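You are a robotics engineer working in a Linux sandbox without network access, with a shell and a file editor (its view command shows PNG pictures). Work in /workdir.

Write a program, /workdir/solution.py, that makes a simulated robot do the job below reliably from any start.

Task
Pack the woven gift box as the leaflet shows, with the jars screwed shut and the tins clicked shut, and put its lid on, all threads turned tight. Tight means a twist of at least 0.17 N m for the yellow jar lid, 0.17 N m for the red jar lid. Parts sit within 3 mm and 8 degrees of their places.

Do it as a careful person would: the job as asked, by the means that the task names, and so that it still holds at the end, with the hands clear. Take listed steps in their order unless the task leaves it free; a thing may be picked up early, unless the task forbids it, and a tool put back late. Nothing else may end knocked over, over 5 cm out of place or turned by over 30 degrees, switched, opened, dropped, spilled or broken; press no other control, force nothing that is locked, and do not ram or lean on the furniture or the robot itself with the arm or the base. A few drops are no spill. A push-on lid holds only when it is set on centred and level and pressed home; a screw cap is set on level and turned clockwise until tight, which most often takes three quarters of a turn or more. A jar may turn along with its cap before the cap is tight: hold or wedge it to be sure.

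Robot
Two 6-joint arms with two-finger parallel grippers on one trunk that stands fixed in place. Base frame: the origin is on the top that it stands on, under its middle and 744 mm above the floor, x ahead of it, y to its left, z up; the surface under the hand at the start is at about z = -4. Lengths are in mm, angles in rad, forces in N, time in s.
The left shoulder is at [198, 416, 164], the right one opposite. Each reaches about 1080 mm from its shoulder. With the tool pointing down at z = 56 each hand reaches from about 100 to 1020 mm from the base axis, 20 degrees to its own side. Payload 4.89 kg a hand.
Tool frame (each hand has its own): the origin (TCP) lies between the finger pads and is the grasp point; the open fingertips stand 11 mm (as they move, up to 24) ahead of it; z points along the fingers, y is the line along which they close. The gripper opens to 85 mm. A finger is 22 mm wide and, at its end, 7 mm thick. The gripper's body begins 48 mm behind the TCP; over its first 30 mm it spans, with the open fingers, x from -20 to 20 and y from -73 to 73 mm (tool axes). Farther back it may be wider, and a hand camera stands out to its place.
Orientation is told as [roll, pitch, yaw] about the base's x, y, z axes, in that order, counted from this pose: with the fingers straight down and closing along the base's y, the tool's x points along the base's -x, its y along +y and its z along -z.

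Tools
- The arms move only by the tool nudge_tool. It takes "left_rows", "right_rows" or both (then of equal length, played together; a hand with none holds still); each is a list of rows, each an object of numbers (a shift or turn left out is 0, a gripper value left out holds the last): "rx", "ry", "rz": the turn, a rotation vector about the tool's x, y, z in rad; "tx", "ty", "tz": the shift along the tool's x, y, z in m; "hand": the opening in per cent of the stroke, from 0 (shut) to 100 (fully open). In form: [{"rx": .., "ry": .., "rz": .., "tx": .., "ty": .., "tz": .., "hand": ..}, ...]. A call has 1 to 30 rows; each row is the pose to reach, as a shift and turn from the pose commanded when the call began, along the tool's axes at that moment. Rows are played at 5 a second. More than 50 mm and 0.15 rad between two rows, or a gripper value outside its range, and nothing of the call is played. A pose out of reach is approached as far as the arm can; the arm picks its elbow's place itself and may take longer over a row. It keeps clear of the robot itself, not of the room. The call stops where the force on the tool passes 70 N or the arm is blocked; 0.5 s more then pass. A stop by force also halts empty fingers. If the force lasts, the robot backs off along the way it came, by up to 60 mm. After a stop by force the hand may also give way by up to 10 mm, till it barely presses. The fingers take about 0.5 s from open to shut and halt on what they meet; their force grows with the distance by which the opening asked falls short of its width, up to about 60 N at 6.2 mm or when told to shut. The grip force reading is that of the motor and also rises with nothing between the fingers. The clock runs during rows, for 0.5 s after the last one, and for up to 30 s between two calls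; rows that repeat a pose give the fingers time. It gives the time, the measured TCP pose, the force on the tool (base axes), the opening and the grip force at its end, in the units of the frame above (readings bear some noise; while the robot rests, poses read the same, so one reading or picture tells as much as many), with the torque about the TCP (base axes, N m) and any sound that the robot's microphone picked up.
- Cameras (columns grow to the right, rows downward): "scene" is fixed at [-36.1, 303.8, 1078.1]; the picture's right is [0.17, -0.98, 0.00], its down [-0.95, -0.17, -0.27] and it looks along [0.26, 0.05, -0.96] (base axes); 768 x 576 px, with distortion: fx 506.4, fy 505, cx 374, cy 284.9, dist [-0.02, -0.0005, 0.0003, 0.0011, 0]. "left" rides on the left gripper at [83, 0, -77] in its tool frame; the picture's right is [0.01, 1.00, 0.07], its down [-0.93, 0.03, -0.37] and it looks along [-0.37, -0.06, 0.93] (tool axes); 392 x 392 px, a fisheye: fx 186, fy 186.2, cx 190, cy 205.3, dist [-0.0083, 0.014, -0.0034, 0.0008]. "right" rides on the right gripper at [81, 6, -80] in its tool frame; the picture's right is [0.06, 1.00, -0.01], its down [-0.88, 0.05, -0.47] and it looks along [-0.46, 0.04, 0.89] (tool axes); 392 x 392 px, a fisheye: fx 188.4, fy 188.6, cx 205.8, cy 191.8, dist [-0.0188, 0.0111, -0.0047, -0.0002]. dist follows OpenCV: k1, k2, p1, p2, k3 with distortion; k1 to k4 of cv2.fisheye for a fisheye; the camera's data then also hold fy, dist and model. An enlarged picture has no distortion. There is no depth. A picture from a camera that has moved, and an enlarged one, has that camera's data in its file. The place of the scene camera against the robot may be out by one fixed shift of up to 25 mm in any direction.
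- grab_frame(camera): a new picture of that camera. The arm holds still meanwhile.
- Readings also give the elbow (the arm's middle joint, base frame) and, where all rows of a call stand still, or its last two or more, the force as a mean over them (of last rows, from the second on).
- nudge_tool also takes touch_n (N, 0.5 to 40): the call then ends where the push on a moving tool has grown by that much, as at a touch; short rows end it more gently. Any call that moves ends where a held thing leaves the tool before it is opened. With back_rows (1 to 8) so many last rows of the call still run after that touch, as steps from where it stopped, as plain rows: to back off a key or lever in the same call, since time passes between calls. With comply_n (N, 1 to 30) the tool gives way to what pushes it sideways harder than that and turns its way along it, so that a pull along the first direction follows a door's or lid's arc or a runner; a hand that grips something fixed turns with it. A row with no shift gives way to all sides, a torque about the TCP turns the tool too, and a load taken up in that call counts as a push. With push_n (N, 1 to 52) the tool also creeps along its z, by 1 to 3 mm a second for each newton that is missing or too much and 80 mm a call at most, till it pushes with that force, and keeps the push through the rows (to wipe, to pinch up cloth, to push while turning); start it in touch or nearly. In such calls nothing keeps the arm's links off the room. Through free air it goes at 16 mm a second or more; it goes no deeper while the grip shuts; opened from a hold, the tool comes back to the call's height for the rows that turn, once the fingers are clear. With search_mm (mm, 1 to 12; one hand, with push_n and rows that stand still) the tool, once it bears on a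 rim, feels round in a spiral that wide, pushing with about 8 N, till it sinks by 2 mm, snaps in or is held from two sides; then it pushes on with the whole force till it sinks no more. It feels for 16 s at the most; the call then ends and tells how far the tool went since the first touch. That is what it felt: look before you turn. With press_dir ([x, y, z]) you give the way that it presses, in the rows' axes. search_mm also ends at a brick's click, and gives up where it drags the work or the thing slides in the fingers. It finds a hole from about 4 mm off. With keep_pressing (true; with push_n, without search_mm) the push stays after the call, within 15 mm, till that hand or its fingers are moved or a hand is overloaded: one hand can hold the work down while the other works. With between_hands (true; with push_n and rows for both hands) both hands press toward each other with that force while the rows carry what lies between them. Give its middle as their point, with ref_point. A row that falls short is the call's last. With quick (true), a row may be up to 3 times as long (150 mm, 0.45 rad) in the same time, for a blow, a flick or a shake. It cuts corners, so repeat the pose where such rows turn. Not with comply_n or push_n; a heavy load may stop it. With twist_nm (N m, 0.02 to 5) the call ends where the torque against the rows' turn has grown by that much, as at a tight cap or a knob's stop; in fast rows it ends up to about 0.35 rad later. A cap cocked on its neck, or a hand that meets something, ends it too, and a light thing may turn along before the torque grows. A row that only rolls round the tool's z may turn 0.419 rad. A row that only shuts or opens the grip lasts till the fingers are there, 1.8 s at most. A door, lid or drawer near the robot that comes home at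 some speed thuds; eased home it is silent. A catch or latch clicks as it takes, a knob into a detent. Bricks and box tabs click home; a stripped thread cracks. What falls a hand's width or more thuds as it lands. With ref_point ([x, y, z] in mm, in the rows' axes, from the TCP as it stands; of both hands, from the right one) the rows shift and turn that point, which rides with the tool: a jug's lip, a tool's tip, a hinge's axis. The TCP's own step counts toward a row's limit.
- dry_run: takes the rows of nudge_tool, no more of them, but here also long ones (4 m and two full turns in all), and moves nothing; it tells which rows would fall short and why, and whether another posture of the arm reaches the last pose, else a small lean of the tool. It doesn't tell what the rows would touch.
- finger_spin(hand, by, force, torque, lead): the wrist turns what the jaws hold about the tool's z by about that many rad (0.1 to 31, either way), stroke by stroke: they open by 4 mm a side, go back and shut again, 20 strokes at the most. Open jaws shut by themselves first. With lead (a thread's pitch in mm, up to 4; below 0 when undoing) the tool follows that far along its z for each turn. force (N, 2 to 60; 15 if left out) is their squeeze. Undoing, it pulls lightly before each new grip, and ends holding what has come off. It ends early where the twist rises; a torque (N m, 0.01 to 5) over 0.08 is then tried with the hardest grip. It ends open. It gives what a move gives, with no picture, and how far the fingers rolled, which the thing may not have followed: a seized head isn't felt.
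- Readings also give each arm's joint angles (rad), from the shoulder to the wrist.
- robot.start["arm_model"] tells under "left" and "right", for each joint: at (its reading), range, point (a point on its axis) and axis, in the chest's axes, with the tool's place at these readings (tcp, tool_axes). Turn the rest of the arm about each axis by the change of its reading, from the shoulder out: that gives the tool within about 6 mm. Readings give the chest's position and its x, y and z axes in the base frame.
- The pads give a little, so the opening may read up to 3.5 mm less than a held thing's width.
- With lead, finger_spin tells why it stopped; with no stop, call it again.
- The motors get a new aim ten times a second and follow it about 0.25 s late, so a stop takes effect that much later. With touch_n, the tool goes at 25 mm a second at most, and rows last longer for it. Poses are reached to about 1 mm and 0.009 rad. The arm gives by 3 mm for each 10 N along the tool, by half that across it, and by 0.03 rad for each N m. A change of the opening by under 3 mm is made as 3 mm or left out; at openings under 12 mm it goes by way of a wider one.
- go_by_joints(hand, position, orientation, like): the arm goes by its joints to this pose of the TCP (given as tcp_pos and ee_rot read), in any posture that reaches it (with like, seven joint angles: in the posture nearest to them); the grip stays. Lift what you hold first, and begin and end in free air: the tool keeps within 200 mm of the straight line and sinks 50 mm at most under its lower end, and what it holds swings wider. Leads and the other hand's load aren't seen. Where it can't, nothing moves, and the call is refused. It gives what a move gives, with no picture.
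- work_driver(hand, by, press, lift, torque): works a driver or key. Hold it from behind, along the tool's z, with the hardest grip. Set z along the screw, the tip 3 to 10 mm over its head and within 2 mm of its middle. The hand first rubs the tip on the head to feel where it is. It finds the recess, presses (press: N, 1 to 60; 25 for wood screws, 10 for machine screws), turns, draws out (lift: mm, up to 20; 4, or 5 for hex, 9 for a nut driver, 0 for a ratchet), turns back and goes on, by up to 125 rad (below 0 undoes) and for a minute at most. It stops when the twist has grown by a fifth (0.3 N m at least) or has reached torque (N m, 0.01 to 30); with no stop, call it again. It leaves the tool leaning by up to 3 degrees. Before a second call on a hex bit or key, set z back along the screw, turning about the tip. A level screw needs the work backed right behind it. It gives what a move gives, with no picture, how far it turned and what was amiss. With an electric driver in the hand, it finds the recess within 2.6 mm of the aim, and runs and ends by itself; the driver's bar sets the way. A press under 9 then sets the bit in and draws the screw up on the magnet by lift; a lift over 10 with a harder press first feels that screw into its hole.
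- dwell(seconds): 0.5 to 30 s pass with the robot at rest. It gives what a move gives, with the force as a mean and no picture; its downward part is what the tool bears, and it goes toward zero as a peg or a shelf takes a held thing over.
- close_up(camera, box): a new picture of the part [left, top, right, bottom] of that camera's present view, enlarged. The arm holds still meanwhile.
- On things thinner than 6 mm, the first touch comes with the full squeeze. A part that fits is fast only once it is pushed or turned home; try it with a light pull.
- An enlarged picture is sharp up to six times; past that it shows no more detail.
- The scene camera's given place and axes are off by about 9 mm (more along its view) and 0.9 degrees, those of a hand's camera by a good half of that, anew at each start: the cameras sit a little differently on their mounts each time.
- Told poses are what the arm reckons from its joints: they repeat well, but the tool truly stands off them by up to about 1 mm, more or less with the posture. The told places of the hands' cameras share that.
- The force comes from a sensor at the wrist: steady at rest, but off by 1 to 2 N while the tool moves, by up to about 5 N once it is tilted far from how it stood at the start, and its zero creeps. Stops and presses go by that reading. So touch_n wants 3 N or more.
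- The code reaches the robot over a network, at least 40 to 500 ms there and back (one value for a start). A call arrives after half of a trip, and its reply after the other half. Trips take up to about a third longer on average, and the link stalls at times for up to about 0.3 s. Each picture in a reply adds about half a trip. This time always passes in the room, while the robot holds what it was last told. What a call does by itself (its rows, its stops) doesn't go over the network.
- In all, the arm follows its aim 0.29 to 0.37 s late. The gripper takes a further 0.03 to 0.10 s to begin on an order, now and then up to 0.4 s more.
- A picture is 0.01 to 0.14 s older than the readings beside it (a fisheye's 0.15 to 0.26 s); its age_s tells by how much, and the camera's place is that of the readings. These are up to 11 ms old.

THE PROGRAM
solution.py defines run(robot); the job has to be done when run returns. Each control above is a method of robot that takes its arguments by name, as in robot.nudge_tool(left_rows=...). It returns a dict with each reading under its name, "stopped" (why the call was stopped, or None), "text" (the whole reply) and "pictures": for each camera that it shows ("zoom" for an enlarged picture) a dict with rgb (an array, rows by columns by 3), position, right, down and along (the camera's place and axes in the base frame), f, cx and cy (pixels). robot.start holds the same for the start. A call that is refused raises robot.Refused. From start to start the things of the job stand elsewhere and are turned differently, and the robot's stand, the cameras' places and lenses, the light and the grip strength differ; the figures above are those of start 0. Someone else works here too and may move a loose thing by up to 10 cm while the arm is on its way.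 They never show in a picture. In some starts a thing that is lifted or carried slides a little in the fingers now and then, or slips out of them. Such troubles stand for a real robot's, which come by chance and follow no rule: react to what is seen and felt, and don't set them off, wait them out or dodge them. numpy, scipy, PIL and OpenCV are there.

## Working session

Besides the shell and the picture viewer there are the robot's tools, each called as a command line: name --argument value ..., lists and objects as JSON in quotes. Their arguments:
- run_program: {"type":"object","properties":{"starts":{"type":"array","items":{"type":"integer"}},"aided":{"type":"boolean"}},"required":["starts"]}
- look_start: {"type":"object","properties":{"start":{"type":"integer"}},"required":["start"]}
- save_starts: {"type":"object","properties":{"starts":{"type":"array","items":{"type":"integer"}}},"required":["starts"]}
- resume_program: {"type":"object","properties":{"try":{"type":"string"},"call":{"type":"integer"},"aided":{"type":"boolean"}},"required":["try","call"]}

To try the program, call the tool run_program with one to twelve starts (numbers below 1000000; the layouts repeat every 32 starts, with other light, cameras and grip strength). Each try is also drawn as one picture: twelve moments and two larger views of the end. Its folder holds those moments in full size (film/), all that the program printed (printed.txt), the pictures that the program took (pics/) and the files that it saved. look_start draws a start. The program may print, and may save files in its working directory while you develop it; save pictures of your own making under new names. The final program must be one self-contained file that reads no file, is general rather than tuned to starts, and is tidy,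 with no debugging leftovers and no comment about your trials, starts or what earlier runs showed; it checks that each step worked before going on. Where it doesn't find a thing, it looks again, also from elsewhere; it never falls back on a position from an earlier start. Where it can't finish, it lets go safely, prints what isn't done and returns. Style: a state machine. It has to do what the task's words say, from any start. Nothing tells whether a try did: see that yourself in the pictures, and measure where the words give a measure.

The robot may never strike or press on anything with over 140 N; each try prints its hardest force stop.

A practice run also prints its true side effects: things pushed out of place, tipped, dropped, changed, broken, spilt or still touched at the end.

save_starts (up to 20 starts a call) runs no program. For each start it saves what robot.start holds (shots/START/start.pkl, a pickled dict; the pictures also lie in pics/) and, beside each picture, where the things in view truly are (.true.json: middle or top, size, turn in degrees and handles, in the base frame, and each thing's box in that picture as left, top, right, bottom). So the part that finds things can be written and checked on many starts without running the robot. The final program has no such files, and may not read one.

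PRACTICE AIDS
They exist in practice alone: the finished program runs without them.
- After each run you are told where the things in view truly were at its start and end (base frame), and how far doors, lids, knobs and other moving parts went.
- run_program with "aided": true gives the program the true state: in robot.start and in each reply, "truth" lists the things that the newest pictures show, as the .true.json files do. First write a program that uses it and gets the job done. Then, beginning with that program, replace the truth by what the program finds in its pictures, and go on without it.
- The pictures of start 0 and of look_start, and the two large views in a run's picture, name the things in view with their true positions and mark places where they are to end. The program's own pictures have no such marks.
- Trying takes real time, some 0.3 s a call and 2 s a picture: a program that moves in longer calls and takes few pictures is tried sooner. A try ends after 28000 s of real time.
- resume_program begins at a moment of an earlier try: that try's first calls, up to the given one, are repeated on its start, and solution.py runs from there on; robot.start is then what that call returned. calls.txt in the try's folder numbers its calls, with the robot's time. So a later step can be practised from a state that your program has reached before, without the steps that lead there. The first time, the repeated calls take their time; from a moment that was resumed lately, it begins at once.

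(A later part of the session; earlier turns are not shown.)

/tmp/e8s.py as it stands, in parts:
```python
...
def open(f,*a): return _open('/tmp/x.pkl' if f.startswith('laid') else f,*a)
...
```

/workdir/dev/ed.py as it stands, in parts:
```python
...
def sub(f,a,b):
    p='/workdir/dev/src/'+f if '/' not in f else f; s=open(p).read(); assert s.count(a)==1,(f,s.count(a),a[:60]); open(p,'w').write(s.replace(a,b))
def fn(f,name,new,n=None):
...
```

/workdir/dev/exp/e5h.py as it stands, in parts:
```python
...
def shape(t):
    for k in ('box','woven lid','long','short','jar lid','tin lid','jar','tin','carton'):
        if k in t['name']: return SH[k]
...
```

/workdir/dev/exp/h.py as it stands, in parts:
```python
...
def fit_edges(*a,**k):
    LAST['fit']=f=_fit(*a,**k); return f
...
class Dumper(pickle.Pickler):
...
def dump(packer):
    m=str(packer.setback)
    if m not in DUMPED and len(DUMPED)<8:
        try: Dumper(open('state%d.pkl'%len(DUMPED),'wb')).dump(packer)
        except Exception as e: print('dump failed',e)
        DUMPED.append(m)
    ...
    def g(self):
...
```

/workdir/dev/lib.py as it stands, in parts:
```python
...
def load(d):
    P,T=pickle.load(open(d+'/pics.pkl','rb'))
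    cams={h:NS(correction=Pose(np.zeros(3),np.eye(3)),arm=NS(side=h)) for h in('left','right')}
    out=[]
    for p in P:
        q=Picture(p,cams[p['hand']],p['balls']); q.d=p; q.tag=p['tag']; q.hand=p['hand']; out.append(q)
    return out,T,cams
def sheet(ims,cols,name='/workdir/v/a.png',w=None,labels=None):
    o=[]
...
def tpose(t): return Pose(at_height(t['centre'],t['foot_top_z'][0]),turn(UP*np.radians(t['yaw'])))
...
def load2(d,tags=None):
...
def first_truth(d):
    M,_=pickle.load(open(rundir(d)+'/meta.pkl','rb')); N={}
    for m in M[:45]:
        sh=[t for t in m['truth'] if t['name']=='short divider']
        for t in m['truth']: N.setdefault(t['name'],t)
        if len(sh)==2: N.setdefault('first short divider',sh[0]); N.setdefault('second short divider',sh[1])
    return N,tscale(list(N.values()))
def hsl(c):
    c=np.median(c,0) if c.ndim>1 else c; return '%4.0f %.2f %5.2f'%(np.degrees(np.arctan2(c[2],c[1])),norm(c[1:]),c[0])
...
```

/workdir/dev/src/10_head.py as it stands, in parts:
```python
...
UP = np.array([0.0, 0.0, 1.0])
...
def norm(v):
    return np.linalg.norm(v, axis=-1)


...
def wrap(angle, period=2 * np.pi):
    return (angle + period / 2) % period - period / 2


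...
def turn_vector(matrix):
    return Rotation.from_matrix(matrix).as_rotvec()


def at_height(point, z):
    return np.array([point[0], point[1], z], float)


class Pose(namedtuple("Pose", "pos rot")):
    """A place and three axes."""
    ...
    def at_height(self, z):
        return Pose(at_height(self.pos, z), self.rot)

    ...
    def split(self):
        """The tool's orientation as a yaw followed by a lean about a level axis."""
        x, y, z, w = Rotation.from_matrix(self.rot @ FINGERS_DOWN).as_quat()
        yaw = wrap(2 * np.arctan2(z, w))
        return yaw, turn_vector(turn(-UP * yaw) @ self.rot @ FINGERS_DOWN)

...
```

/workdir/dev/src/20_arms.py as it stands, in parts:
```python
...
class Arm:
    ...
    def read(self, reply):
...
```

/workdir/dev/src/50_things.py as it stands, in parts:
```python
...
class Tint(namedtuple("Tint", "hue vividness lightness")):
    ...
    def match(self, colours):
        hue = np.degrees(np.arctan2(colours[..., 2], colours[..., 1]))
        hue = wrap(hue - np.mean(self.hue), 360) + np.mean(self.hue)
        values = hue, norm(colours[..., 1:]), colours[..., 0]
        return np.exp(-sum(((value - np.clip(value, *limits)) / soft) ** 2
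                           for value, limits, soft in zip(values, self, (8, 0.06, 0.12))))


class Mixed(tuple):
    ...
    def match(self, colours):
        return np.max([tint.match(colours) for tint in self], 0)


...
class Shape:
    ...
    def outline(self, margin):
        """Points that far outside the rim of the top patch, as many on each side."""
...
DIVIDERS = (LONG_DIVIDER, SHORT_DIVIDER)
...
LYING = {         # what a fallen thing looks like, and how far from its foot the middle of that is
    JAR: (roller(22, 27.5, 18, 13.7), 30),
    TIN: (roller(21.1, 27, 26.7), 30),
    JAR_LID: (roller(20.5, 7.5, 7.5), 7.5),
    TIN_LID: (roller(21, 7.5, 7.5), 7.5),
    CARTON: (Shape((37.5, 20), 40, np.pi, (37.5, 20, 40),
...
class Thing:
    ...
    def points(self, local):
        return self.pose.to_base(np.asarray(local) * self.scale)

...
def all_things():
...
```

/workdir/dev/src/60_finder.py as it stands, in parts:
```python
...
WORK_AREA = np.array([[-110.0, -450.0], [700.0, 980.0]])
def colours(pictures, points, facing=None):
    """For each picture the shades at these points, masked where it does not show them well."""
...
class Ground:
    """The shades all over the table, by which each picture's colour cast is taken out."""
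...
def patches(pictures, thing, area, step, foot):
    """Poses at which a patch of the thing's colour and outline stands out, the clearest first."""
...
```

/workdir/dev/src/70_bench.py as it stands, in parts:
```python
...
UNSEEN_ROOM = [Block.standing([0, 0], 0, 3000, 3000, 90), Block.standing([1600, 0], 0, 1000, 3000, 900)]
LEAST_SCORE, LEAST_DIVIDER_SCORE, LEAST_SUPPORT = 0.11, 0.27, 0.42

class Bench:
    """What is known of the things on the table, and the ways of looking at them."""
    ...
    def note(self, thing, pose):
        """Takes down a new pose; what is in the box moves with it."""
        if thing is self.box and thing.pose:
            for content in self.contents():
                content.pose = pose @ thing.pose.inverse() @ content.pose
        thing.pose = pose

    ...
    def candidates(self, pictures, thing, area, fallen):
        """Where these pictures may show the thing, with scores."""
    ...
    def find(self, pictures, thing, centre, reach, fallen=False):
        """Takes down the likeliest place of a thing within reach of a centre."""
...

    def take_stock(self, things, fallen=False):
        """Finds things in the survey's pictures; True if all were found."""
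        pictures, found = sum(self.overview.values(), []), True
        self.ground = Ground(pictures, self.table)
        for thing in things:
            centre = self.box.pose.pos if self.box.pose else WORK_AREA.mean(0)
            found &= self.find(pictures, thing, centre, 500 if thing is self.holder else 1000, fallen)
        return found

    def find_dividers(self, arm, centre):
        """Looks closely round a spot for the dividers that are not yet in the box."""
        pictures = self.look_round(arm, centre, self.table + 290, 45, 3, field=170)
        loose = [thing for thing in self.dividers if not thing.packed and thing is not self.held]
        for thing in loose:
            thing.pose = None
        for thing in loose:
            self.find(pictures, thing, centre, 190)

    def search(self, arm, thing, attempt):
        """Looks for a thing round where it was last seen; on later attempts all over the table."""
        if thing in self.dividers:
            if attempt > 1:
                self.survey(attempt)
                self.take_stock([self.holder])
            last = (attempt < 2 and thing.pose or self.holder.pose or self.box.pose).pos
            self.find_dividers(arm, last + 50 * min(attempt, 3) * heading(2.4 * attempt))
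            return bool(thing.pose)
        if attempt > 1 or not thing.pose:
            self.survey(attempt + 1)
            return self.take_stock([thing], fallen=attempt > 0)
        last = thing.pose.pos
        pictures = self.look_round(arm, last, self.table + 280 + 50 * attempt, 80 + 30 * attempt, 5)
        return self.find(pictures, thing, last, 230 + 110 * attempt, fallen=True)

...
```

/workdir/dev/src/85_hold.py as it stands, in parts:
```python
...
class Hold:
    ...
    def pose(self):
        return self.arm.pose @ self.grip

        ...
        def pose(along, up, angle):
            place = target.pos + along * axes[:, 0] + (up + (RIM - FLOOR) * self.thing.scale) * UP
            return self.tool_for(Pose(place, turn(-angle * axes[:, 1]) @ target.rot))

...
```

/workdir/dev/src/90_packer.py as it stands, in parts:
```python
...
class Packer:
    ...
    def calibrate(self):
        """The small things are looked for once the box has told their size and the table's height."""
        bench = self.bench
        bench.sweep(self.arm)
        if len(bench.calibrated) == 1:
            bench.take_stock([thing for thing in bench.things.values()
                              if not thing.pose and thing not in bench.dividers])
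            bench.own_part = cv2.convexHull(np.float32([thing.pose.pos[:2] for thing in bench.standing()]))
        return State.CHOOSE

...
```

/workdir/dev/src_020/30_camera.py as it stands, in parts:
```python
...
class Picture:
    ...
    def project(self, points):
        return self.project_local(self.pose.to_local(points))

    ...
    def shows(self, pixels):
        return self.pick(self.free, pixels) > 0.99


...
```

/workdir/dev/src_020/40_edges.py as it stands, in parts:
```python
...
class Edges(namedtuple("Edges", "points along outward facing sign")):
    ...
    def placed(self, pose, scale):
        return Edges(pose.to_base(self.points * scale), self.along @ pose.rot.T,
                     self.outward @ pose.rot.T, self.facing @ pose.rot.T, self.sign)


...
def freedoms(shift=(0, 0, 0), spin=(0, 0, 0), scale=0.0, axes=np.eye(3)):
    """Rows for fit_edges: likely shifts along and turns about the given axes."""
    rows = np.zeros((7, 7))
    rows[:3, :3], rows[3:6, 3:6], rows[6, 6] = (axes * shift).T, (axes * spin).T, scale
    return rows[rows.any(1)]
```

```bash
cd /workdir && cat dev/src/40_edges.py; sed -n 1,110p dev/src/30_camera.py
```

```text
# ---------------------------------------------------------------- fitting edge models

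class Edges(namedtuple("Edges", "points along outward facing sign")):
    """Points on a thing's edges, each seen only from the side that it faces.

    sign: 1 brighter inside, -1 darker inside, 0 any change.
    """

    def __add__(self, other):
        return Edges(*(np.concatenate(pair) for pair in zip(self, other)))

    def placed(self, pose, scale):
        return Edges(pose.to_base(self.points * scale), self.along @ pose.rot.T,
                     self.outward @ pose.rot.T, self.facing @ pose.rot.T, self.sign)


def level_edges(points, outward, sign, slope):
    """Level edges that face up, or outward by slope."""
    return Edges(points, np.cross(UP, outward), outward,
                 np.cos(slope) * UP + np.sin(slope) * outward, np.full(len(points), sign))


def ring(radius, z, sign=0, slope=0.0, count=48):
    outward = heading(np.arange(count) * 2 * np.pi / count)
    return level_edges(radius * outward + z * UP, outward, sign, slope)


def sides(axis, offset, span, z, sign=0, slope=0.0, count=14):
    """Two facing straight edges at plus and minus offset on a level axis."""
    outward = np.repeat([np.eye(3)[axis], -np.eye(3)[axis]], count, axis=0)
    spread = np.tile(np.linspace(-span, span, count), 2)[:, None]
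    return level_edges(offset * outward + spread * np.cross(UP, outward) + z * UP, outward, sign, slope)


def rectangle(half_x, half_y, z, sign=0, slope=0.0, count=14):
    return (sides(0, half_x, 0.88 * half_y, z, sign, slope, count)
            + sides(1, half_y, 0.88 * half_x, z, sign, slope, round(count * half_x / half_y)))


def edge_strength(steps, sign):
    """How well changes of shade, taken outward across an edge, suit its sign."""
    return np.where(sign == 0, norm(steps), np.maximum(-sign * steps[..., 0], 0))


def in_sight(picture, edges, screens):
    """Which edge points face the camera and lie behind none of these blocks."""
    sight = picture.pose.pos - edges.points
    steps = edges.points + np.arange(3.0, 100, 5)[:, None, None] * unit(sight)
    balls = np.concatenate([steps, np.ones_like(steps[..., :1])], -1)
    return np.all([(sight * edges.facing).sum(-1) > 0]
                  + [block.gaps(balls).min(0) > 0 for block in screens], 0)


def in_picture(picture, edges):
    """The edges' pixels, their outward normals there, and the pixels to a millimetre."""
    pixels = picture.project(edges.points)
    along = unit(picture.project(edges.points + 0.1 * edges.along) - pixels)
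    normals = along[:, ::-1] * [1, -1]
    outward = picture.project(edges.points + 0.1 * edges.outward) - pixels
    normals *= np.sign((normals * outward).sum(-1, keepdims=True))
    local = picture.pose.to_local(edges.points.mean(0))
    return pixels, normals, picture.focal[0] / (local[2] if picture.fisheye is None else norm(local))


def search_edges(pictures, edges, pose, scale, shifts, spins, blur=0.6, screens=()):
    """Of all these shifts and turns of a pose, the one at which the edges show best."""
    scores = np.zeros((len(spins), len(shifts)))
    for picture in pictures:
        width = max(1.0, blur * in_picture(picture, edges.placed(pose, scale))[2])
        image = cv2.GaussianBlur(picture.shades, (0, 0), width)
        for i, spin in enumerate(spins):
            placed = edges.placed(Pose(pose.pos, turn(spin) @ pose.rot), scale)
            across = width * in_picture(picture, placed)[1]
            pixels = picture.project(placed.points + shifts[:, None])
            strength = edge_strength(picture.pick(image, pixels + across)
                                     - picture.pick(image, pixels - across), edges.sign)
            shown = (picture.shows(pixels + across) & picture.shows(pixels - across)
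                     & in_sight(picture, placed, screens))
            scores[i] += np.where(shown, strength / (strength + 0.15), 0.15).mean(1)
    spin, shift = np.unravel_index(scores.argmax(), scores.shape)
    return Pose(pose.pos + shifts[shift], turn(spins[spin]) @ pose.rot)


def lattice(first, second, step):
    """Shifts that span plus and minus two vectors."""
    a, b = (np.linspace(-1, 1, 2 * int(np.ceil(norm(v) / step)) + 1)[:, None] * v for v in (first, second))
    return (a[:, None] + b).reshape(-1, 3)


def nearest_edges(picture, placed, reach, screens):
    """Looks across each model edge for the picture's: its pixel, normal, and whether shown and found."""
    pixels, normals, density = in_picture(picture, placed)
    image = cv2.GaussianBlur(picture.shades, (0, 0), 0.8)
    span = max(reach * density, 2.0)
    offsets = np.arange(-np.ceil(span) - 1.5, np.ceil(span) + 1.75, 0.5)
    line = pixels[:, None] + offsets[:, None] * normals[:, None]
    sideways = (normals[:, ::-1] * [1, -1])[:, None]
    profile = np.mean([picture.pick(image, line + k * sideways) for k in (-1.5, 0, 1.5)], 0)
    strength = edge_strength(profile[:, 4:] - profile[:, :-4], placed.sign[:, None])
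    before, middle, after = strength[:, :-2], strength[:, 1:-1], strength[:, 2:]
    offsets = offsets[3:-3]
    rating = middle * (middle >= before) * (middle >= after) * np.exp(-(offsets / span) ** 2)
    best = np.arange(len(pixels)), rating.argmax(1)
    bow = np.minimum(before[best] - 2 * middle[best] + after[best], -1e-6)
    offset = offsets[best[1]] + np.clip(0.25 * (before[best] - after[best]) / bow, -0.5, 0.5)
    shown = picture.shows(line).all(1) & in_sight(picture, placed, screens)
    return pixels + offset[:, None] * normals, normals / density, shown, shown & (rating[best] > 0.025)


Fit = namedtuple("Fit", "pose scale support weakest")


def fit_edges(pictures, edges, pose, scale, freedoms, reaches=(1.5, 0.8, 0.6), slack=0.3, screens=()):
    """Settles a model onto the pictures' edges.

    Each row of freedoms is a likely change: a shift, a turn and a change of scale.
    """
    freedoms = np.asarray(freedoms, float)
    amounts = np.zeros(len(freedoms))

    def changed(amounts):
        change = amounts @ freedoms
        return Pose(pose.pos + change[:3], turn(change[3:6]) @ pose.rot), scale + change[6]

    def misses(amounts):
        points = edges.placed(*changed(amounts)).points
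        parts = [((picture.project(points) - pixels) * normals).sum(-1)[found]
                 for picture, (pixels, normals, _, found) in zip(pictures, matches)]
        return np.concatenate(parts + [0.5 * slack * amounts])

    for reach in reaches:
        placed = edges.placed(*changed(amounts))
        matches = [nearest_edges(picture, placed, reach, screens) for picture in pictures]
        result = least_squares(misses, amounts, loss="cauchy", f_scale=slack * reach / reaches[-1],
                               max_nfev=12)
        amounts = result.x
    close = np.split(np.abs(result.fun) < 1.5 * slack, np.cumsum([match[3].sum() for match in matches]))
    close, shown = np.array([(part.sum(), match[2].sum()) for part, match in zip(close, matches)]).T
    return Fit(*changed(amounts), close.sum() / (shown.sum() + 1), ((close + 2) / (shown + 3)).min())


def freedoms(shift=(0, 0, 0), spin=(0, 0, 0), scale=0.0, axes=np.eye(3)):
    """Rows for fit_edges: likely shifts along and turns about the given axes."""
    rows = np.zeros((7, 7))
    rows[:3, :3], rows[3:6, 3:6], rows[6, 6] = (axes * shift).T, (axes * spin).T, scale
    return rows[rows.any(1)]


# ---------------------------------------------------------------- cameras

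class Picture:
    """A picture of a hand's camera, with its lens and its place."""

    def __init__(self, data, camera, robot_balls):
        self.rgb = np.asarray(data["rgb"])
        self.camera = camera
        self.focal = np.array([data["f"], data.get("fy", data["f"])])
        self.centre = np.array([data["cx"], data["cy"]]) - 0.4
        self.fisheye = np.asarray(data["dist"]) if data.get("model") == "fisheye" else None
        axes = np.array([data["right"], data["down"], data["along"]]).T
        self.told = Pose(np.array(data["position"], float), Rotation.from_matrix(axes).as_matrix())
        self.robot_balls = robot_balls
        self.cast = np.zeros(3, np.float32)

    @property
    def pose(self):
        fix = self.camera.correction
        return Pose(self.told.to_base(fix.pos), self.told.rot @ fix.rot)

    def bent(self, angle):
        return angle * np.polyval(np.r_[self.fisheye[::-1], 1], angle ** 2)

    def project_local(self, local):
        if self.fisheye is None:
            flat = local[..., :2] / np.maximum(local[..., 2:], 1e-3)
        else:
            angle = np.minimum(np.arctan2(norm(local[..., :2]), local[..., 2]), 1.5)
            flat = unit(local[..., :2]) * self.bent(angle)[..., None]
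        return flat * self.focal + self.centre

    def project(self, points):
        return self.project_local(self.pose.to_local(points))

    def directions(self, pixels):
        """The rays through pixels, in the camera's axes."""
        flat = (pixels - self.centre) / self.focal
        if self.fisheye is None:
            return unit(np.concatenate([flat, np.ones_like(flat[..., :1])], -1))
        angles = np.linspace(0, 1.5, 300)
        angle = np.interp(norm(flat), self.bent(angles), angles)[..., None]
        return np.concatenate([unit(flat) * np.sin(angle), np.cos(angle)], -1)

    @cached_property
    def shades(self):
        """Brightness and two colour axes, as logarithms, so that steps don't depend on the light."""
        axes = np.array([[1, 1, 1], [2.4, -2.4, 0], [1.2, 1.2, -2.4]], np.float32) / 3
        return np.log(self.rgb.astype(np.float32) + 20) @ axes.T

    @cached_property
    def free(self):
        """The pixels that show the room, not the robot, what it holds or the lens's rim."""
        height, width = self.rgb.shape[:2]
        rays = self.directions(np.stack(np.meshgrid(np.arange(1.5, width, 4),
                                                    np.arange(1.5, height, 4)), -1))
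        centres = self.pose.to_local(self.robot_balls[:, :3])
        sines = (self.robot_balls[:, 3] + 2) / norm(centres)
        outside = sines < 0.75
        hidden = (rays @ unit(centres[outside]).T > np.sqrt(1 - sines[outside] ** 2)).any(-1)
        if self.fisheye is not None:
            hidden |= rays[..., 2] < np.cos(1.02)
        return cv2.resize((~hidden).astype(np.float32), (width, height))

    @staticmethod
    def pick(image, pixels):
        """The image's values at these pixels; zero outside it."""
        flat = np.clip(pixels, -9, 9000).reshape(-1, pixels.shape[-2], 2).astype(np.float32)
        values = cv2.remap(image, flat, None, cv2.INTER_LINEAR)
        return values.reshape(pixels.shape[:-1] + image.shape[2:])

    def shows(self, pixels):
        return self.pick(self.free, pixels) > 0.99


class Camera:
    """The camera on one hand, and the error of its told place."""

    def __init__(self, rig, arm):
        self.rig, self.arm = rig, arm
        self.correction = Pose(np.zeros(3), np.eye(3))
        self.lens = self.frame()
        self.mount = Pose(arm.pose.to_local(self.lens.told.pos), arm.pose.rot.T @ self.lens.told.rot)

    def picture(self, data, of_load=False):
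        arm, other = self.arm, self.rig.other(self.arm)
        trunk = np.linspace(np.c_[TRUNK[0], TRUNK[2]], np.c_[TRUNK[1], TRUNK[2]], 30).reshape(-1, 4)
        return Picture(data, self, np.vstack([
            placed_balls(hand_balls(arm.opening), *arm.pose),
            placed_balls(NO_LOAD if of_load else arm.load, *arm.pose),
            placed_balls(hand_balls(other.opening), *other.pose),
            arm.link_balls(arm.joints)[:sum(LINK_BALLS[:3])], other.link_balls(other.joints), trunk]))

    def frame(self):
        return self.picture(self.rig.call("grab_frame", camera=self.arm.side)["pictures"][self.arm.side])

    def zoom(self, points, of_load=False):
        """An enlarged picture that holds these points."""
        told = self.mount.to_local(self.arm.pose.to_local(points))
        local = self.correction.to_local(told)
        flat = local[:, :2] / np.maximum(local[:, 2:], 1.0)
        middle, half = (flat.max(0) + flat.min(0)) / 2, np.ptp(flat, axis=0).max() / 2
        corners = np.clip(middle + half * np.array([[-1, -1], [-1, 1], [1, -1], [1, 1]]), -1.6, 1.6)
        pixels = np.sort(self.lens.project_local(np.c_[corners, np.ones(4)]), axis=0)
        box = np.clip(np.r_[np.floor(pixels[1]), np.ceil(pixels[2])], 0, self.lens.rgb.shape[0])
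        reply = self.rig.call("close_up", camera=self.arm.side, box=box.astype(int).tolist())
        return self.picture(reply["pictures"]["zoom"], of_load)

    def above(self, place, yaw, lean=0.0):
        """The tool's pose that brings the camera to this place."""
```

```bash
cd /workdir && sed -n 110,200p dev/src/30_camera.py; head -30 runs/025_start19/log.txt | cut -c1-160
```

```text
        """The tool's pose that brings the camera to this place."""
        pose = Pose.down(place, yaw, lean)
        return pose.shifted(-pose.rot @ self.mount.to_base(self.correction.pos))

    def viewpoint(self, subject, place, yaw):
        """The easiest pose from which the camera sees subject, near this place and tool yaw."""
        shifts = [np.zeros(3)] + [r * heading(a) for r in (35, 70, 120) for a in np.arange(8) * np.pi / 4]
        options = sorted(((0.012 * norm(shift) + 0.005 * rise + 0.3 * abs(spin) + abs(lean),
                           tuple(place + shift + rise * UP), yaw + spin, lean)
                          for shift in shifts for rise in (0, 50, 110)
                          for spin in np.arange(-7, 9) * np.pi / 8 for lean in (0, 0.35, -0.35)))
        best = (np.inf, None)
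        for first in range(0, len(options), 150):
            part = options[first:first + 150]
            if part[0][0] >= best[0]:
                break
            poses = [self.above(*option[1:]) for option in part]
            sight = unit(np.array([pose.to_local(subject) for pose in poses]) - self.mount.pos)
            seen = (sight[:, 0] > -0.45) & (sight[:, 0] < 0.35) & (np.abs(sight[:, 1]) < 0.55)
            costs = np.where(seen, [option[0] for option in part], np.inf)
            costs += self.rig.strain(self.arm, poses, least=8)
            for i in np.argsort(costs):
                if costs[i] < best[0] and self.rig.can_make_way(self.arm, [poses[i]]):
                    best = (costs[i], poses[i])
        if best[1] is None:
            raise Setback(f"the {self.arm.side} camera cannot look at {np.round(subject)}")
        return best[1]


def feature_tracks(pictures):
    """Spots seen in several pictures: for each sighting its spot, its picture and its ray."""
    sift = cv2.SIFT_create(contrastThreshold=0.015, enable_precise_upscale=True)
    rays, looks = [], []
    for picture in pictures:
        mask = cv2.erode((picture.free > 0.99).astype(np.uint8), np.ones((9, 9), np.uint8))
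        spots, look = sift.detectAndCompute(cv2.cvtColor(picture.rgb, cv2.COLOR_RGB2GRAY), mask)
        rays.append(picture.directions(np.array([s.pt for s in spots]).reshape(-1, 2)))
        looks.append(look)
    first = np.cumsum([0] + [len(r) for r in rays])
    pairs = [np.zeros((0, 2), int)]
    for i, j in itertools.combinations(range(len(pictures)), 2):
        baseline = pictures[j].told.pos - pictures[i].told.pos
        if min(len(rays[i]), len(rays[j])) < 3 or norm(baseline) < 20:
            continue
        matches = np.array([(a.queryIdx, a.trainIdx)
                            for a, b in cv2.BFMatcher().knnMatch(looks[i], looks[j], k=2)
                            if a.distance < 0.75 * b.distance], int).reshape(-1, 2)
        a = rays[i][matches[:, 0]] @ pictures[i].told.rot.T
        b = rays[j][matches[:, 1]] @ pictures[j].told.rot.T
        across = np.cross(a, b)
        depth = (np.cross(baseline, b) * across).sum(-1) / (norm(across) ** 2 + 1e-12)
        height = pictures[i].told.pos[2] + depth * a[:, 2]
        meet = (np.abs(unit(across) @ baseline) < 30) & (depth > 140) & (depth < 900) & (height > -90)
        pairs.append(matches[meet] + [first[i], first[j]])
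    pairs = np.vstack(pairs)
    graph = coo_matrix((np.ones(len(pairs)), pairs.T), shape=(first[-1], first[-1]))
    return (connected_components(graph, directed=False)[1],
            np.repeat(np.arange(len(pictures)), np.diff(first)), np.vstack(rays))


def calibrate(camera, pictures):
    """Finds how the camera truly sits on the hand, so that rays to the same spots meet."""
    spots, views, rays = feature_tracks(pictures)
    places, axes = stacked([p.told for p in pictures])
    kept, error = np.ones(len(spots), bool), np.zeros(6)

    def misses(guess):
        origins = (places + axes @ guess[:3])[views[kept]]
        lines = np.einsum("nij,nj->ni", (axes @ turn(guess[3:] / 1000))[views[kept]], rays[kept])
        across = np.eye(3) - lines[:, :, None] * lines[:, None, :]
        sums, pulls = np.zeros((index.max() + 1, 3, 3)), np.zeros((index.max() + 1, 3, 1))
        np.add.at(sums, index, across)
        np.add.at(pulls, index, across @ origins[..., None])
        points = np.linalg.solve(sums + 1e-9 * np.eye(3), pulls)[..., 0]
        return np.r_[(unit(points[index] - origins) - lines).ravel(), guess * 5e-5]

    for limit in (0.02, 0.006, 0.004, 0.003, 0.003):
        kept &= np.bincount(spots, kept)[spots] >= 2
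        if kept.sum() < 120:
            raise Setback(f"the {camera.arm.side} camera saw too little to be calibrated")
        index = np.unique(spots[kept], return_inverse=True)[1]
        fit = least_squares(misses, error, loss="cauchy", f_scale=limit / 3, max_nfev=15)
        error = fit.x
        kept[np.flatnonzero(kept)[norm(fit.fun[:-6].reshape(-1, 3)) > limit]] = False
    camera.correction = Pose(error[:3], turn(error[3:] / 1000))
    return kept.sum()


SURVEY None left # 2 t 0
   find woven lid [0.9, 0.5] [ 431.8 -257.7   -5.5] err [-0.2  0.3 -1.7] 
   find box [0.73, 0.14] [212.0 -37.9  -2.7] err [0.0 0.1 0.2] 
   find leaflet [0.73, 0.19] [569.3 -54.9  -2.8] 
   find yellow jar [0.57] [460.4 220.0  -5.3] err [ 0.4  0.0 -2.7] 
   find red jar [0.28] [346.1 222.3  -6.0] err [ 0.1  0.3 -2.6] 
   find green tin [0.23] [301.6 449.7   0.4] err [-1.4  1.7  0.7] 
   find blue tin [0.31] [360.4 133.3  -2.7] err [ 0.4  0.3 -0.0] 
   find yellow lid [0.77, 0.18, 0.14] [353.7 359.4  -2.8] err [0.7 0.4 0.6] 
   find red lid [0.8] [242.3 335.3  -2.4] err [ 0.3 -0.7  0.9] 
   find green lid [0.84] [462.6 324.0  -2.9] err [-0.4  0.0  0.5] 
   find blue lid [0.85, 0.13] [529.8 357.5  -3.1] err [-0.2 -0.5  0.2] 
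   find purple carton [0.85] [469.2 -25.9  -3.1] err [0.2 0.1 0.2] 
   find white carton [0.69, 0.31, 0.19] [ 149.1 -178.5   -3.2] err [1.1 0.5 0.7] 
   find divider holder [0.51, 0.11] [377.0 -40.6 -11.1] 
CALIBRATE None left # 42 t 98.1
   => scale 1.001 table -2.4 sup 0.94 0.75 (1.004, [-3.0, 47.0]) err [ 0.1 -0.1  0.6] 
LAY yellow jar left 1.1248635378268856 # 70
   m0 yellow jar [460.2 219.3  -5.1] d [-0.2 -0.7 -2.7] sup 0.74 0.61 err [ 0.2 -0.7 -2.1] 
   grip w 43.2/44.0 F 18 
  to [446.3  47.9  19.6] [0.5 0.8 0.0] 3.36060747986895
    # 85 touch_n=4.0 row 14 (left hand): touch  [472.8  88.8  26.5] yaw 0.99 lean [-402 -614] F [ 0  0 -2] T 0.01 w 43.2
  height -1.3224928064069807
  MOVED yellow turmeric jar [460.0, 220.0, 33.0] [466.0, 79.0, 18.0] 89
  true {'name': 'yellow turmeric jar', 'centre': [466.0, 79.0, 18.0], 'size': [44.0, 44.0, 72.0], 'yaw': -30.0, 'tilt': 89, 'foot_top_z': [-10.0, 47.0]} [465.5 
LAY red jar left 1.1424805350303688 # 101
   m1 red jar [346.2 221.9  -3.8] d [ 0.1 -0.3 -1.4] sup 0.91 0.86 err [ 0.2 -0.1 -0.8] 
   grip w 43.7/44.0 F 23 
  to [214.0 246.4  19.6] [ 1.0 -0.0  0.0] 3.367725554975465
    # 114 touch_n=4.0 row 14 (left hand): touch  [262.9 246.0  27.7] yaw -0.01 lean [-732   13] F [ 0  0 -1] T -0.09 w 43.7
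```

```bash
cd /workdir && cat > dev/g2.py <<'EOF'
exec(open('/workdir/dev/lib.py').read())
np.set_printoptions(precision=1,floatmode='fixed')
for d in sorted(d for a in sys.argv[1:] for d in glob.glob('/workdir/runs/'+a) if glob.glob(d+'/meta.pkl')):
    M,_=pickle.load(open(d+'/meta.pkl','rb'))
    for h in('left','right'):
        o=[]
        for m in M:
            if m['hand']==h:
                c=np.r_[m['fix'][0],turn_vector(m['fix'][1])*1000]
                if c.any() and (not o or norm(c-o[-1])>1e-6): o.append(c)
        print(d.split('/')[-1],h[0],*o)
EOF
python3 dev/g2.py '025_start19' '024_start19' '025_start22' '024_start22' '020_start14' '024_start3' '025_start18'; grep -E "CALIB|scale|find (box|woven)" runs/025_start19/log.txt runs/025_start22/log.txt runs/020_start14/log.txt runs/024_start3/log.txt | cut -c1-150
```

```text
020_start14 l [ 2.7  3.2 -8.8 -6.4 -1.0 11.5] [  2.5   3.4 -10.0  -7.4  -0.9  12.5]
020_start14 r
024_start19 l [-2.0  3.3 -5.3 -1.3  1.5 -5.1] [-2.3  3.5 -5.3 -0.7  1.2 -4.3]
024_start19 r [ 0.5  4.0 -2.9 -3.5  9.0 -1.7]
024_start22 l [ 1.6 -4.6  2.7  5.4 -8.9 14.4]
024_start22 r [ -6.2   2.5 -10.5   9.1   6.9  -6.3] [ -6.3   1.7 -10.0   7.8   6.8  -6.5]
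024_start3 l
024_start3 r [-0.5  2.9  2.7 10.1  0.7  6.9] [-0.8  3.0  1.6  8.9  1.1  7.5]
025_start18 l
025_start18 r [  1.9  -0.9 -11.8  -2.8  -3.8  -7.1] [  1.7  -1.4 -11.3  -3.1  -4.9  -5.3]
025_start19 l [-2.0  3.2 -6.1 -2.8  2.1 -5.6] [-2.5  3.2 -5.3 -1.3  1.6 -4.1]
025_start19 r
025_start22 l [ 1.3 -5.4  3.1  3.8 -7.8 13.8]
025_start22 r [ -6.3   2.6 -10.4   9.6   6.9  -6.2] [-6.2  1.5 -9.6  7.7  6.5 -6.7]
runs/025_start19/log.txt:   find woven lid [0.9, 0.5] [ 431.8 -257.7   -5.5] err [-0.2  0.3 -1.7] 
runs/025_start19/log.txt:   find box [0.73, 0.14] [212.0 -37.9  -2.7] err [0.0 0.1 0.2] 
runs/025_start19/log.txt:CALIBRATE None left # 42 t 98.1
runs/025_start19/log.txt:   => scale 1.001 table -2.4 sup 0.94 0.75 (1.004, [-3.0, 47.0]) err [ 0.1 -0.1  0.6] 
runs/025_start22/log.txt:   find woven lid [0.65] [ 306.3 -124.3  -13.1] err [-0.7 -0.3 -3.2] 
runs/025_start22/log.txt:   find box [0.54, 0.12, 0.12] [297.9 136.9  -7.9] err [-0.1 -0.1  1.1] 
runs/025_start22/log.txt:CALIBRATE None right # 41 t 104.2
runs/025_start22/log.txt:   => scale 0.931 table -8.7 sup 0.92 0.68 (0.93, [-9.0, 37.0]) err [-0.1  0.4  0.6] 
runs/020_start14/log.txt:   find woven lid [0.86, 0.23] [376.9  66.3 -12.2] err [-0.1  0.3 -3.1] 
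runs/020_start14/log.txt:   find box [0.63, 0.15, 0.15] [354.7 308.5 -10.0] err [-0.3 -0.5 -2.6] 
runs/020_start14/log.txt:CALIBRATE None left # 41 t 91.5
runs/020_start14/log.txt:   => scale 0.988 table -8.8 sup 0.96 0.88 (0.988, [-8.0, 41.0]) err [ 0.0 -0.5 -1.1] 
runs/024_start3/log.txt:   find woven lid [0.91, 0.41] [ 360.5 -204.1   -5.3] err [-1.5  0.9 -4.1] 
runs/024_start3/log.txt:   find box [0.77] [299.5  50.8  -1.1] err [-1.5  0.8 -0.3] 
runs/024_start3/log.txt:CALIBRATE None right # 41 t 101.1
runs/024_start3/log.txt:   => scale 0.962 table -0.3 sup 0.92 0.63 (0.962, [-1.0, 47.0]) err [-1.6  0.4  0.7] 
```

```bash
cd /workdir
cat dev/ed.py; cat > /tmp/e.py <<'EOF'
exec(open('/workdir/dev/ed.py').read())
fn('70_bench.py','find','''    def find(self, pictures, things, centre, reach, fallen=False):
        """Takes down the likeliest places of things within reach of a centre; True if all were found."""
        area, found = np.clip(centre[:2] + [[-reach], [reach]], *WORK_AREA), []
        seen = [(score * np.exp(-(norm(guess.pose.pos[:2] - centre[:2]) / reach) ** 2), thing, guess)
                for thing in things for score, guess in self.candidates(pictures, thing, area, fallen)]
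        for _, thing, guess in sorted(seen, key=lambda item: -item[0]):
            if thing not in found and all(norm(other.pose.pos - guess.pose.pos) > 1.5 * thing.shape.half[1]
                                          for other in found):
                self.note(thing, guess.pose)
                thing.scale = guess.scale
                found.append(thing)
        return len(found) == len(things)
''')
fn('70_bench.py','take_stock','''    def take_stock(self, things, reach=1000, fallen=False):
        """Finds things in the survey's pictures, rather near the box than far from it."""
        pictures = sum(self.overview.values(), [])
        self.ground = Ground(pictures, self.table)
        centre = self.box.pose.pos if self.box.pose else WORK_AREA.mean(0)
        return self.find(pictures, things, centre, reach, fallen)
''')
sub('70_bench.py','self.find(pictures, thing, centre, 190)','self.find(pictures, [thing], centre, 190)')
sub('70_bench.py','self.take_stock([self.holder])','self.take_stock([self.holder], HOLDER_REACH)')
sub('70_bench.py','self.find(pictures, thing, last,','self.find(pictures, [thing], last,')
sub('70_bench.py','LEAST_SCORE, LEAST_D','HOLDER_REACH = 500\nLEAST_SCORE, LEAST_D')
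sub('90_packer.py','''            bench.take_stock([thing for thing in bench.things.values()
                              if not thing.pose and thing not in bench.dividers])
''','''            bench.take_stock([thing for thing in bench.things.values() if thing.shape in LYING])
            bench.take_stock([bench.holder], HOLDER_REACH)
''')
EOF
python3 /tmp/e.py
python3 - <<'EOF'
s=open('/workdir/dev/lib.py').read()
s=s.replace("    return out,T,cams\nTN=","""    for h,c in cams.items():
        S=[q for q in out if q.hand==h and q.tag=='survey']
        if S and not c.correction.pos.any():
            f=d+'/fix_%s.pkl'%h
            if not glob.glob(f): calibrate(c,S); pickle.dump(tuple(c.correction),open(f,'wb'))
            c.correction=Pose(*pickle.load(open(f,'rb')))
    return out,T,cams
TN=""")
open('/workdir/dev/lib.py','w').write(s)
EOF
cat > dev/f1.py <<'EOF'
"replay survey finder on recorded runs: own score / best rival (letter = which thing stands there)"
import os; os.environ['OMP_NUM_THREADS']=os.environ['OPENBLAS_NUM_THREADS']='1'
exec(open('/workdir/dev/lib.py').read())
def bench():
    b=Bench.__new__(Bench); b.things=all_things(); b.box,b.leaflet,b.holder=(b.things[k] for k in('box','leaflet','divider holder')); b.dividers=[t for t in b.things.values() if t.shape in DIVIDERS]; b.table=-4.; b.held=None; b.calibrated=[]; return b
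def short(k): return ''.join(w[0] for w in k.split())
def one(d):
    P,T,cams=load2(d,('survey','search')); N,sc=first_truth(d); b=bench()
    S=[p for p in P if p.tag=='survey']; b.overview={0:S}; o=[]; C={}
    def cand(p,t,*a): C[t.name]=r=sorted(Bench.candidates(b,p,t,*a),key=lambda c:-c[0]); return r
    b.candidates=cand
    b.take_stock([b.things['woven lid'],b.box,b.leaflet])
    b.calibrated=[1]; b.table=N['woven gift box']['foot_top_z'][0]
    for x in b.things.values(): x.scale=x.scale if x is b.leaflet else sc
    b.take_stock([t for t in b.things.values() if t.shape in LYING]); b.take_stock([b.holder],HOLDER_REACH)
    def who(p):
        for k in b.things:
            tr=N.get('long divider' if k=='divider holder' else TN.get(k,k))
            if k!='leaflet' and tr and 'centre' in tr and norm((p-tr['centre'])[:2])<(50 if k=='divider holder' else 8): return k
        return '?'
    for k,t in b.things.items():
        if t in b.dividers: continue
        ok=bool(t.pose) and (k=='leaflet' or who(t.pose.pos)==k)
        own=max([s for s,g in C[k] if k=='leaflet' or who(g.pose.pos)==k],default=0); riv=[(s,who(g.pose.pos),g) for s,g in C[k] if s!=own][:1]
        if not ok or own<float(os.environ.get('LOW',0.25)) or riv and riv[0][0]>.6*own: o.append('%s%s %.2f%s'%('' if ok else 'WRONG ',short(k),own,''.join('/%s%.2f@%d,%d'%(short(w),s,*g.pose.pos[:2]) for s,w,g in riv)))
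    print(d.split('/')[-1],' | '.join(o),flush=True)
if __name__=='__main__':
    from multiprocessing import Pool
    Pool(2).map(one,sorted(d for a in sys.argv[1:] for d in glob.glob('/workdir/runs/'+a) if os.path.exists(d+'/meta.pkl')),1)
EOF
time python3 dev/f1.py '017_*' '020_*' '024_*' '025_*' '019_*'
```

```text
import re,sys
def sub(f,a,b):
    p='/workdir/dev/src/'+f if '/' not in f else f; s=open(p).read(); assert s.count(a)==1,(f,s.count(a),a[:60]); open(p,'w').write(s.replace(a,b))
def fn(f,name,new,n=None):
    "replace a whole def (with decorators kept)"
    p='/workdir/dev/src/'+f if '/' not in f else f; L=open(p).read().split('\n'); I=[i for i,l in enumerate(L) if re.match(r'\s*def %s\('%name,l)]; assert len(I)==1 or n is not None,(name,I); i=I[n or 0]
    ind=len(L[i])-len(L[i].lstrip()); j=i+1
    while j<len(L) and (not L[j].strip() or len(L[j])-len(L[j].lstrip())>ind): j+=1
    k=j
    while not L[j-1].strip(): j-=1
    if new.strip(): L[i:j]=new.strip('\n').split('\n')
    else: L[i:k]=[]
    open(p,'w').write('\n'.join(L))
017_start101 wl 0.72/b0.44@327,202
017_start100 wl 0.75/?0.47@285,25
017_start104 
017_start105 bt 0.24
017_start106 
017_start108 bt 0.22
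017_start109 
017_start110 gt 0.23
017_start115 
017_start123 
017_start127 
017_start96 yl 0.28/yj0.23@550,815
019_start1 
019_start21 wl 0.89/b0.54@275,21
019_start28 gt 0.24
019_start3 
020_start10 wl 0.79/b0.50@291,62
020_start11 
020_start12 
020_start13 wl 0.89/b0.61@219,130 | bt 0.13
020_start14 gt 0.21 | gl 0.51/?0.41@-104,-250
020_start15 
020_start4 
020_start5 
020_start6 bt 0.23
020_start7 
020_start8 
020_start9 gt 0.24 | bt 0.21
024_start16 
024_start17 
024_start18 wl 0.77/b0.56@288,37 | gt 0.21
024_start19 
024_start20 yj 0.17
024_start22 bt 0.19
024_start3 
024_start5 
025_start16 
025_start17 gl 0.45/?0.40@-65,-396
025_start18 wl 0.76/b0.52@288,37 | gt 0.23
025_start19 
025_start20 yj 0.18
025_start22 bt 0.20
real	5m3.178s
user	9m47.757s
sys	0m7.936s
```

```bash
cd /workdir && cat > dev/f2.py <<'EOF'
"colours at the true poses in all surveys -> /tmp/col.pkl"
import os; os.environ['OMP_NUM_THREADS']=os.environ['OPENBLAS_NUM_THREADS']='1'
exec(open('/workdir/dev/lib.py').read())
def one(d):
    S,T,cams=load2(d,('survey',)); N,sc=first_truth(d); z=N['woven gift box']['foot_top_z'][0]; Ground(S,z); R={}
    for k,t in all_things().items():
        if t.shape not in LYING: continue
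        t.scale=sc; t.pose=tpose(N[TN[k]]).at_height(z); pose=t.pose
        near=sorted((p for p in S if p.shows(p.project(pose.pos[None]+30*UP))[0]),key=lambda p:norm(p.pose.pos-pose.pos))[:6]
        fit=fit_edges(near,t.shape.edges,pose,sc,freedoms((4,4,.5),(0,0,.1*bool(t.shape.period))),np.geomspace(4.4,2.4,4),.75)
        ins=colours(near,t.points(t.shape.outline(-t.shape.margin))).compressed().reshape(-1,3); mk=None
        if t.shape.mark is not None: m=t.shape.mark.placed(pose,sc); mk=colours(near,m.points,m.facing).compressed().reshape(-1,3)
        pt=patches(S,t,pose.pos[:2]+[[-80],[80]],4.,z); ps=max([s for s,p in pt if norm(p.pos-pose.pos)<15],default=0)
        R[k]=dict(ins=ins,mk=mk,sup=fit.support,patch=ps,n=len(near),dist=norm(near[0].pose.pos-pose.pos),pos=pose.pos)
    return d.split('/')[-1],R
from multiprocessing import Pool
pickle.dump(dict(Pool(2).map(one,sorted(d for a in sys.argv[1:] for d in glob.glob('/workdir/runs/'+a) if os.path.exists(d+'/meta.pkl')),1)),open('/tmp/col.pkl','wb'))
EOF
python3 dev/f2.py '017_*' '020_*' '024_*' '019_*'; cat > dev/f3.py <<'EOF'
exec(open('/workdir/dev/lib.py').read())
D=pickle.load(open('/tmp/col.pkl','rb')); A=all_things(); TW={'yellow jar':'red jar','green tin':'blue tin'}; TW.update({v:k for k,v in TW.items()})
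q=lambda v:'%.2f/%.2f/%.2f'%(min(v),np.median(v),max(v))
for k,t in A.items():
    if t.shape not in LYING: continue
    R=[r[k] for r in D.values()]; m=np.array([np.median(r['ins'],0) for r in R]); h=wrap(np.degrees(np.arctan2(m[:,2],m[:,1]))-np.mean(t.tint.hue),360)+np.mean(t.tint.hue)
    print(k,'hue %d..%d viv %.2f..%.2f L %.2f..%.2f'%(h.min(),h.max(),norm(m[:,1:]).min(),norm(m[:,1:]).max(),m[:,0].min(),m[:,0].max()),'patch',q([r['patch'] for r in R]),'in',q([t.tint.match(r['ins']).mean() for r in R]),'sup',q([r['sup'] for r in R]),*(('mark',q([t.mark_tint.match(r['mk']).mean() for r in R]),'as twin',q([A[TW[k]].mark_tint.match(r['mk']).mean() for r in R])) if k in TW else ()))
EOF
python3 dev/f3.py
```

```text
yellow jar hue 59..78 viv 0.54..1.19 L -0.56..0.01 patch 0.34/0.87/0.93 in 0.38/0.97/1.00 sup 0.39/0.60/0.78 mark 0.34/0.59/0.77 as twin 0.00/0.00/0.03
red jar hue 61..78 viv 0.33..0.53 L -0.21..0.16 patch 0.72/0.92/0.96 in 0.78/0.99/1.00 sup 0.39/0.57/0.82 mark 0.04/0.59/0.91 as twin 0.00/0.03/0.70
green tin hue 64..80 viv 0.27..0.50 L -0.49..0.03 patch 0.68/0.90/0.95 in 0.70/0.94/1.00 sup 0.27/0.35/0.47 mark 0.26/0.73/0.98 as twin 0.00/0.00/0.00
blue tin hue 47..68 viv 0.21..0.49 L -0.48..0.00 patch 0.75/0.91/0.95 in 0.64/0.98/1.00 sup 0.24/0.33/0.38 mark 0.26/0.74/0.97 as twin 0.00/0.00/0.00
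yellow lid hue 68..89 viv 0.53..1.40 L -0.41..0.31 patch 0.53/0.91/0.97 in 0.70/0.98/1.00 sup 0.33/0.71/0.98
red lid hue 15..46 viv 0.49..1.01 L -0.71..0.00 patch 0.51/0.95/0.97 in 0.68/1.00/1.00 sup 0.54/0.71/0.86
green lid hue 142..178 viv 0.26..0.48 L -0.66..-0.00 patch 0.66/0.92/0.97 in 0.66/0.99/1.00 sup 0.46/0.67/0.92
blue lid hue -124..-108 viv 0.36..0.60 L -0.44..0.13 patch 0.72/0.95/0.97 in 0.78/1.00/1.00 sup 0.54/0.77/0.98
purple carton hue -57..-37 viv 0.28..0.47 L -0.32..0.06 patch 0.81/0.91/0.96 in 0.99/1.00/1.00 sup 0.56/0.84/0.97
white carton hue -139..113 viv 0.01..0.09 L 0.15..0.62 patch 0.43/0.88/0.94 in 0.46/1.00/1.00 sup 0.55/0.82/0.95
```

```bash
cd /workdir && cat > /tmp/a.py <<'EOF'
exec(open('/workdir/dev/lib.py').read())
D=pickle.load(open('/tmp/col.pkl','rb'))
def top(c): 
    return c[norm(c[:,1:])>=np.median(norm(c[:,1:]))]
rows=[(hsl(top(r['red jar']['mk'])),hsl(r['red lid']['ins']),hsl(r['red jar']['ins']),hsl(top(r['yellow jar']['mk'])),hsl(r['yellow lid']['ins']),hsl(r['yellow jar']['ins']),s) for s,r in D.items()]
rows.sort()
for r in rows[:3]+rows[-5:]: print(' | '.join(r))
print()
rows.sort(key=lambda r:r[3])
for r in rows[:3]: print(' | '.join(r))
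print()
rows.sort(key=lambda r:r[5].split()[1])
for r in rows[:3]: print(' | '.join(r))
EOF
python3 /tmp/a.py
```

```text
  33 0.51 -0.63 |   24 0.89 -0.34 |   63 0.38  0.07 |   60 0.52 -0.42 |   77 0.99  0.06 |   61 0.72 -0.13 | 020_start8
  35 0.47 -0.61 |   21 0.71 -0.50 |   62 0.41  0.02 |   63 0.59 -0.31 |   70 0.58 -0.03 |   61 0.65  0.01 | 017_start109
  37 0.46 -0.59 |   40 0.64 -0.20 |   62 0.41 -0.07 |   62 0.66 -0.61 |   81 0.92 -0.04 |   59 0.72 -0.32 | 024_start17
  56 0.60 -0.75 |   47 1.01 -0.71 |   73 0.50 -0.09 |   74 0.76 -0.73 |   81 0.84 -0.09 |   74 1.04 -0.36 | 020_start7
  58 0.34 -0.44 |   36 0.68 -0.33 |   73 0.41 -0.00 |   73 0.55 -0.47 |   81 0.78 -0.02 |   72 0.70 -0.20 | 017_start105
  58 0.51 -0.53 |   37 0.62 -0.21 |   76 0.47  0.09 |   78 0.93 -0.39 |   79 0.59  0.25 |   78 1.07 -0.11 | 020_start13
  63 0.45 -0.56 |   38 0.49  0.00 |   75 0.42  0.14 |   74 0.68 -0.51 |   81 0.72  0.10 |   74 0.78 -0.01 | 017_start110
  63 0.58 -0.45 |   31 0.72 -0.20 |   79 0.51  0.07 |   75 0.71 -0.36 |   78 0.93  0.00 |   79 1.19 -0.24 | 024_start19

  33 0.51 -0.63 |   24 0.89 -0.34 |   63 0.38  0.07 |   60 0.52 -0.42 |   77 0.99  0.06 |   61 0.72 -0.13 | 020_start8
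  41 0.44 -0.60 |   37 0.79 -0.31 |   63 0.38 -0.05 |   62 0.53 -0.35 |   81 1.04 -0.13 |   61 0.73 -0.05 | 017_start108
  40 0.47 -0.60 |   36 0.80 -0.38 |   65 0.44  0.09 |   62 0.56 -0.35 |   79 0.85 -0.11 |   61 0.74 -0.14 | 017_start106

  46 0.27 -0.57 |   19 0.73 -0.33 |   68 0.33 -0.20 |   68 0.50 -0.65 |   77 0.76 -0.16 |   67 0.54 -0.26 | 024_start20
  44 0.36 -0.56 |   19 0.58 -0.37 |   66 0.35 -0.03 |   67 0.50 -0.52 |   75 0.53 -0.10 |   65 0.61 -0.19 | 024_start5
  43 0.34 -0.53 |   19 0.58 -0.37 |   66 0.35 -0.03 |   67 0.48 -0.51 |   75 0.53 -0.11 |   65 0.62 -0.19 | 020_start5
```

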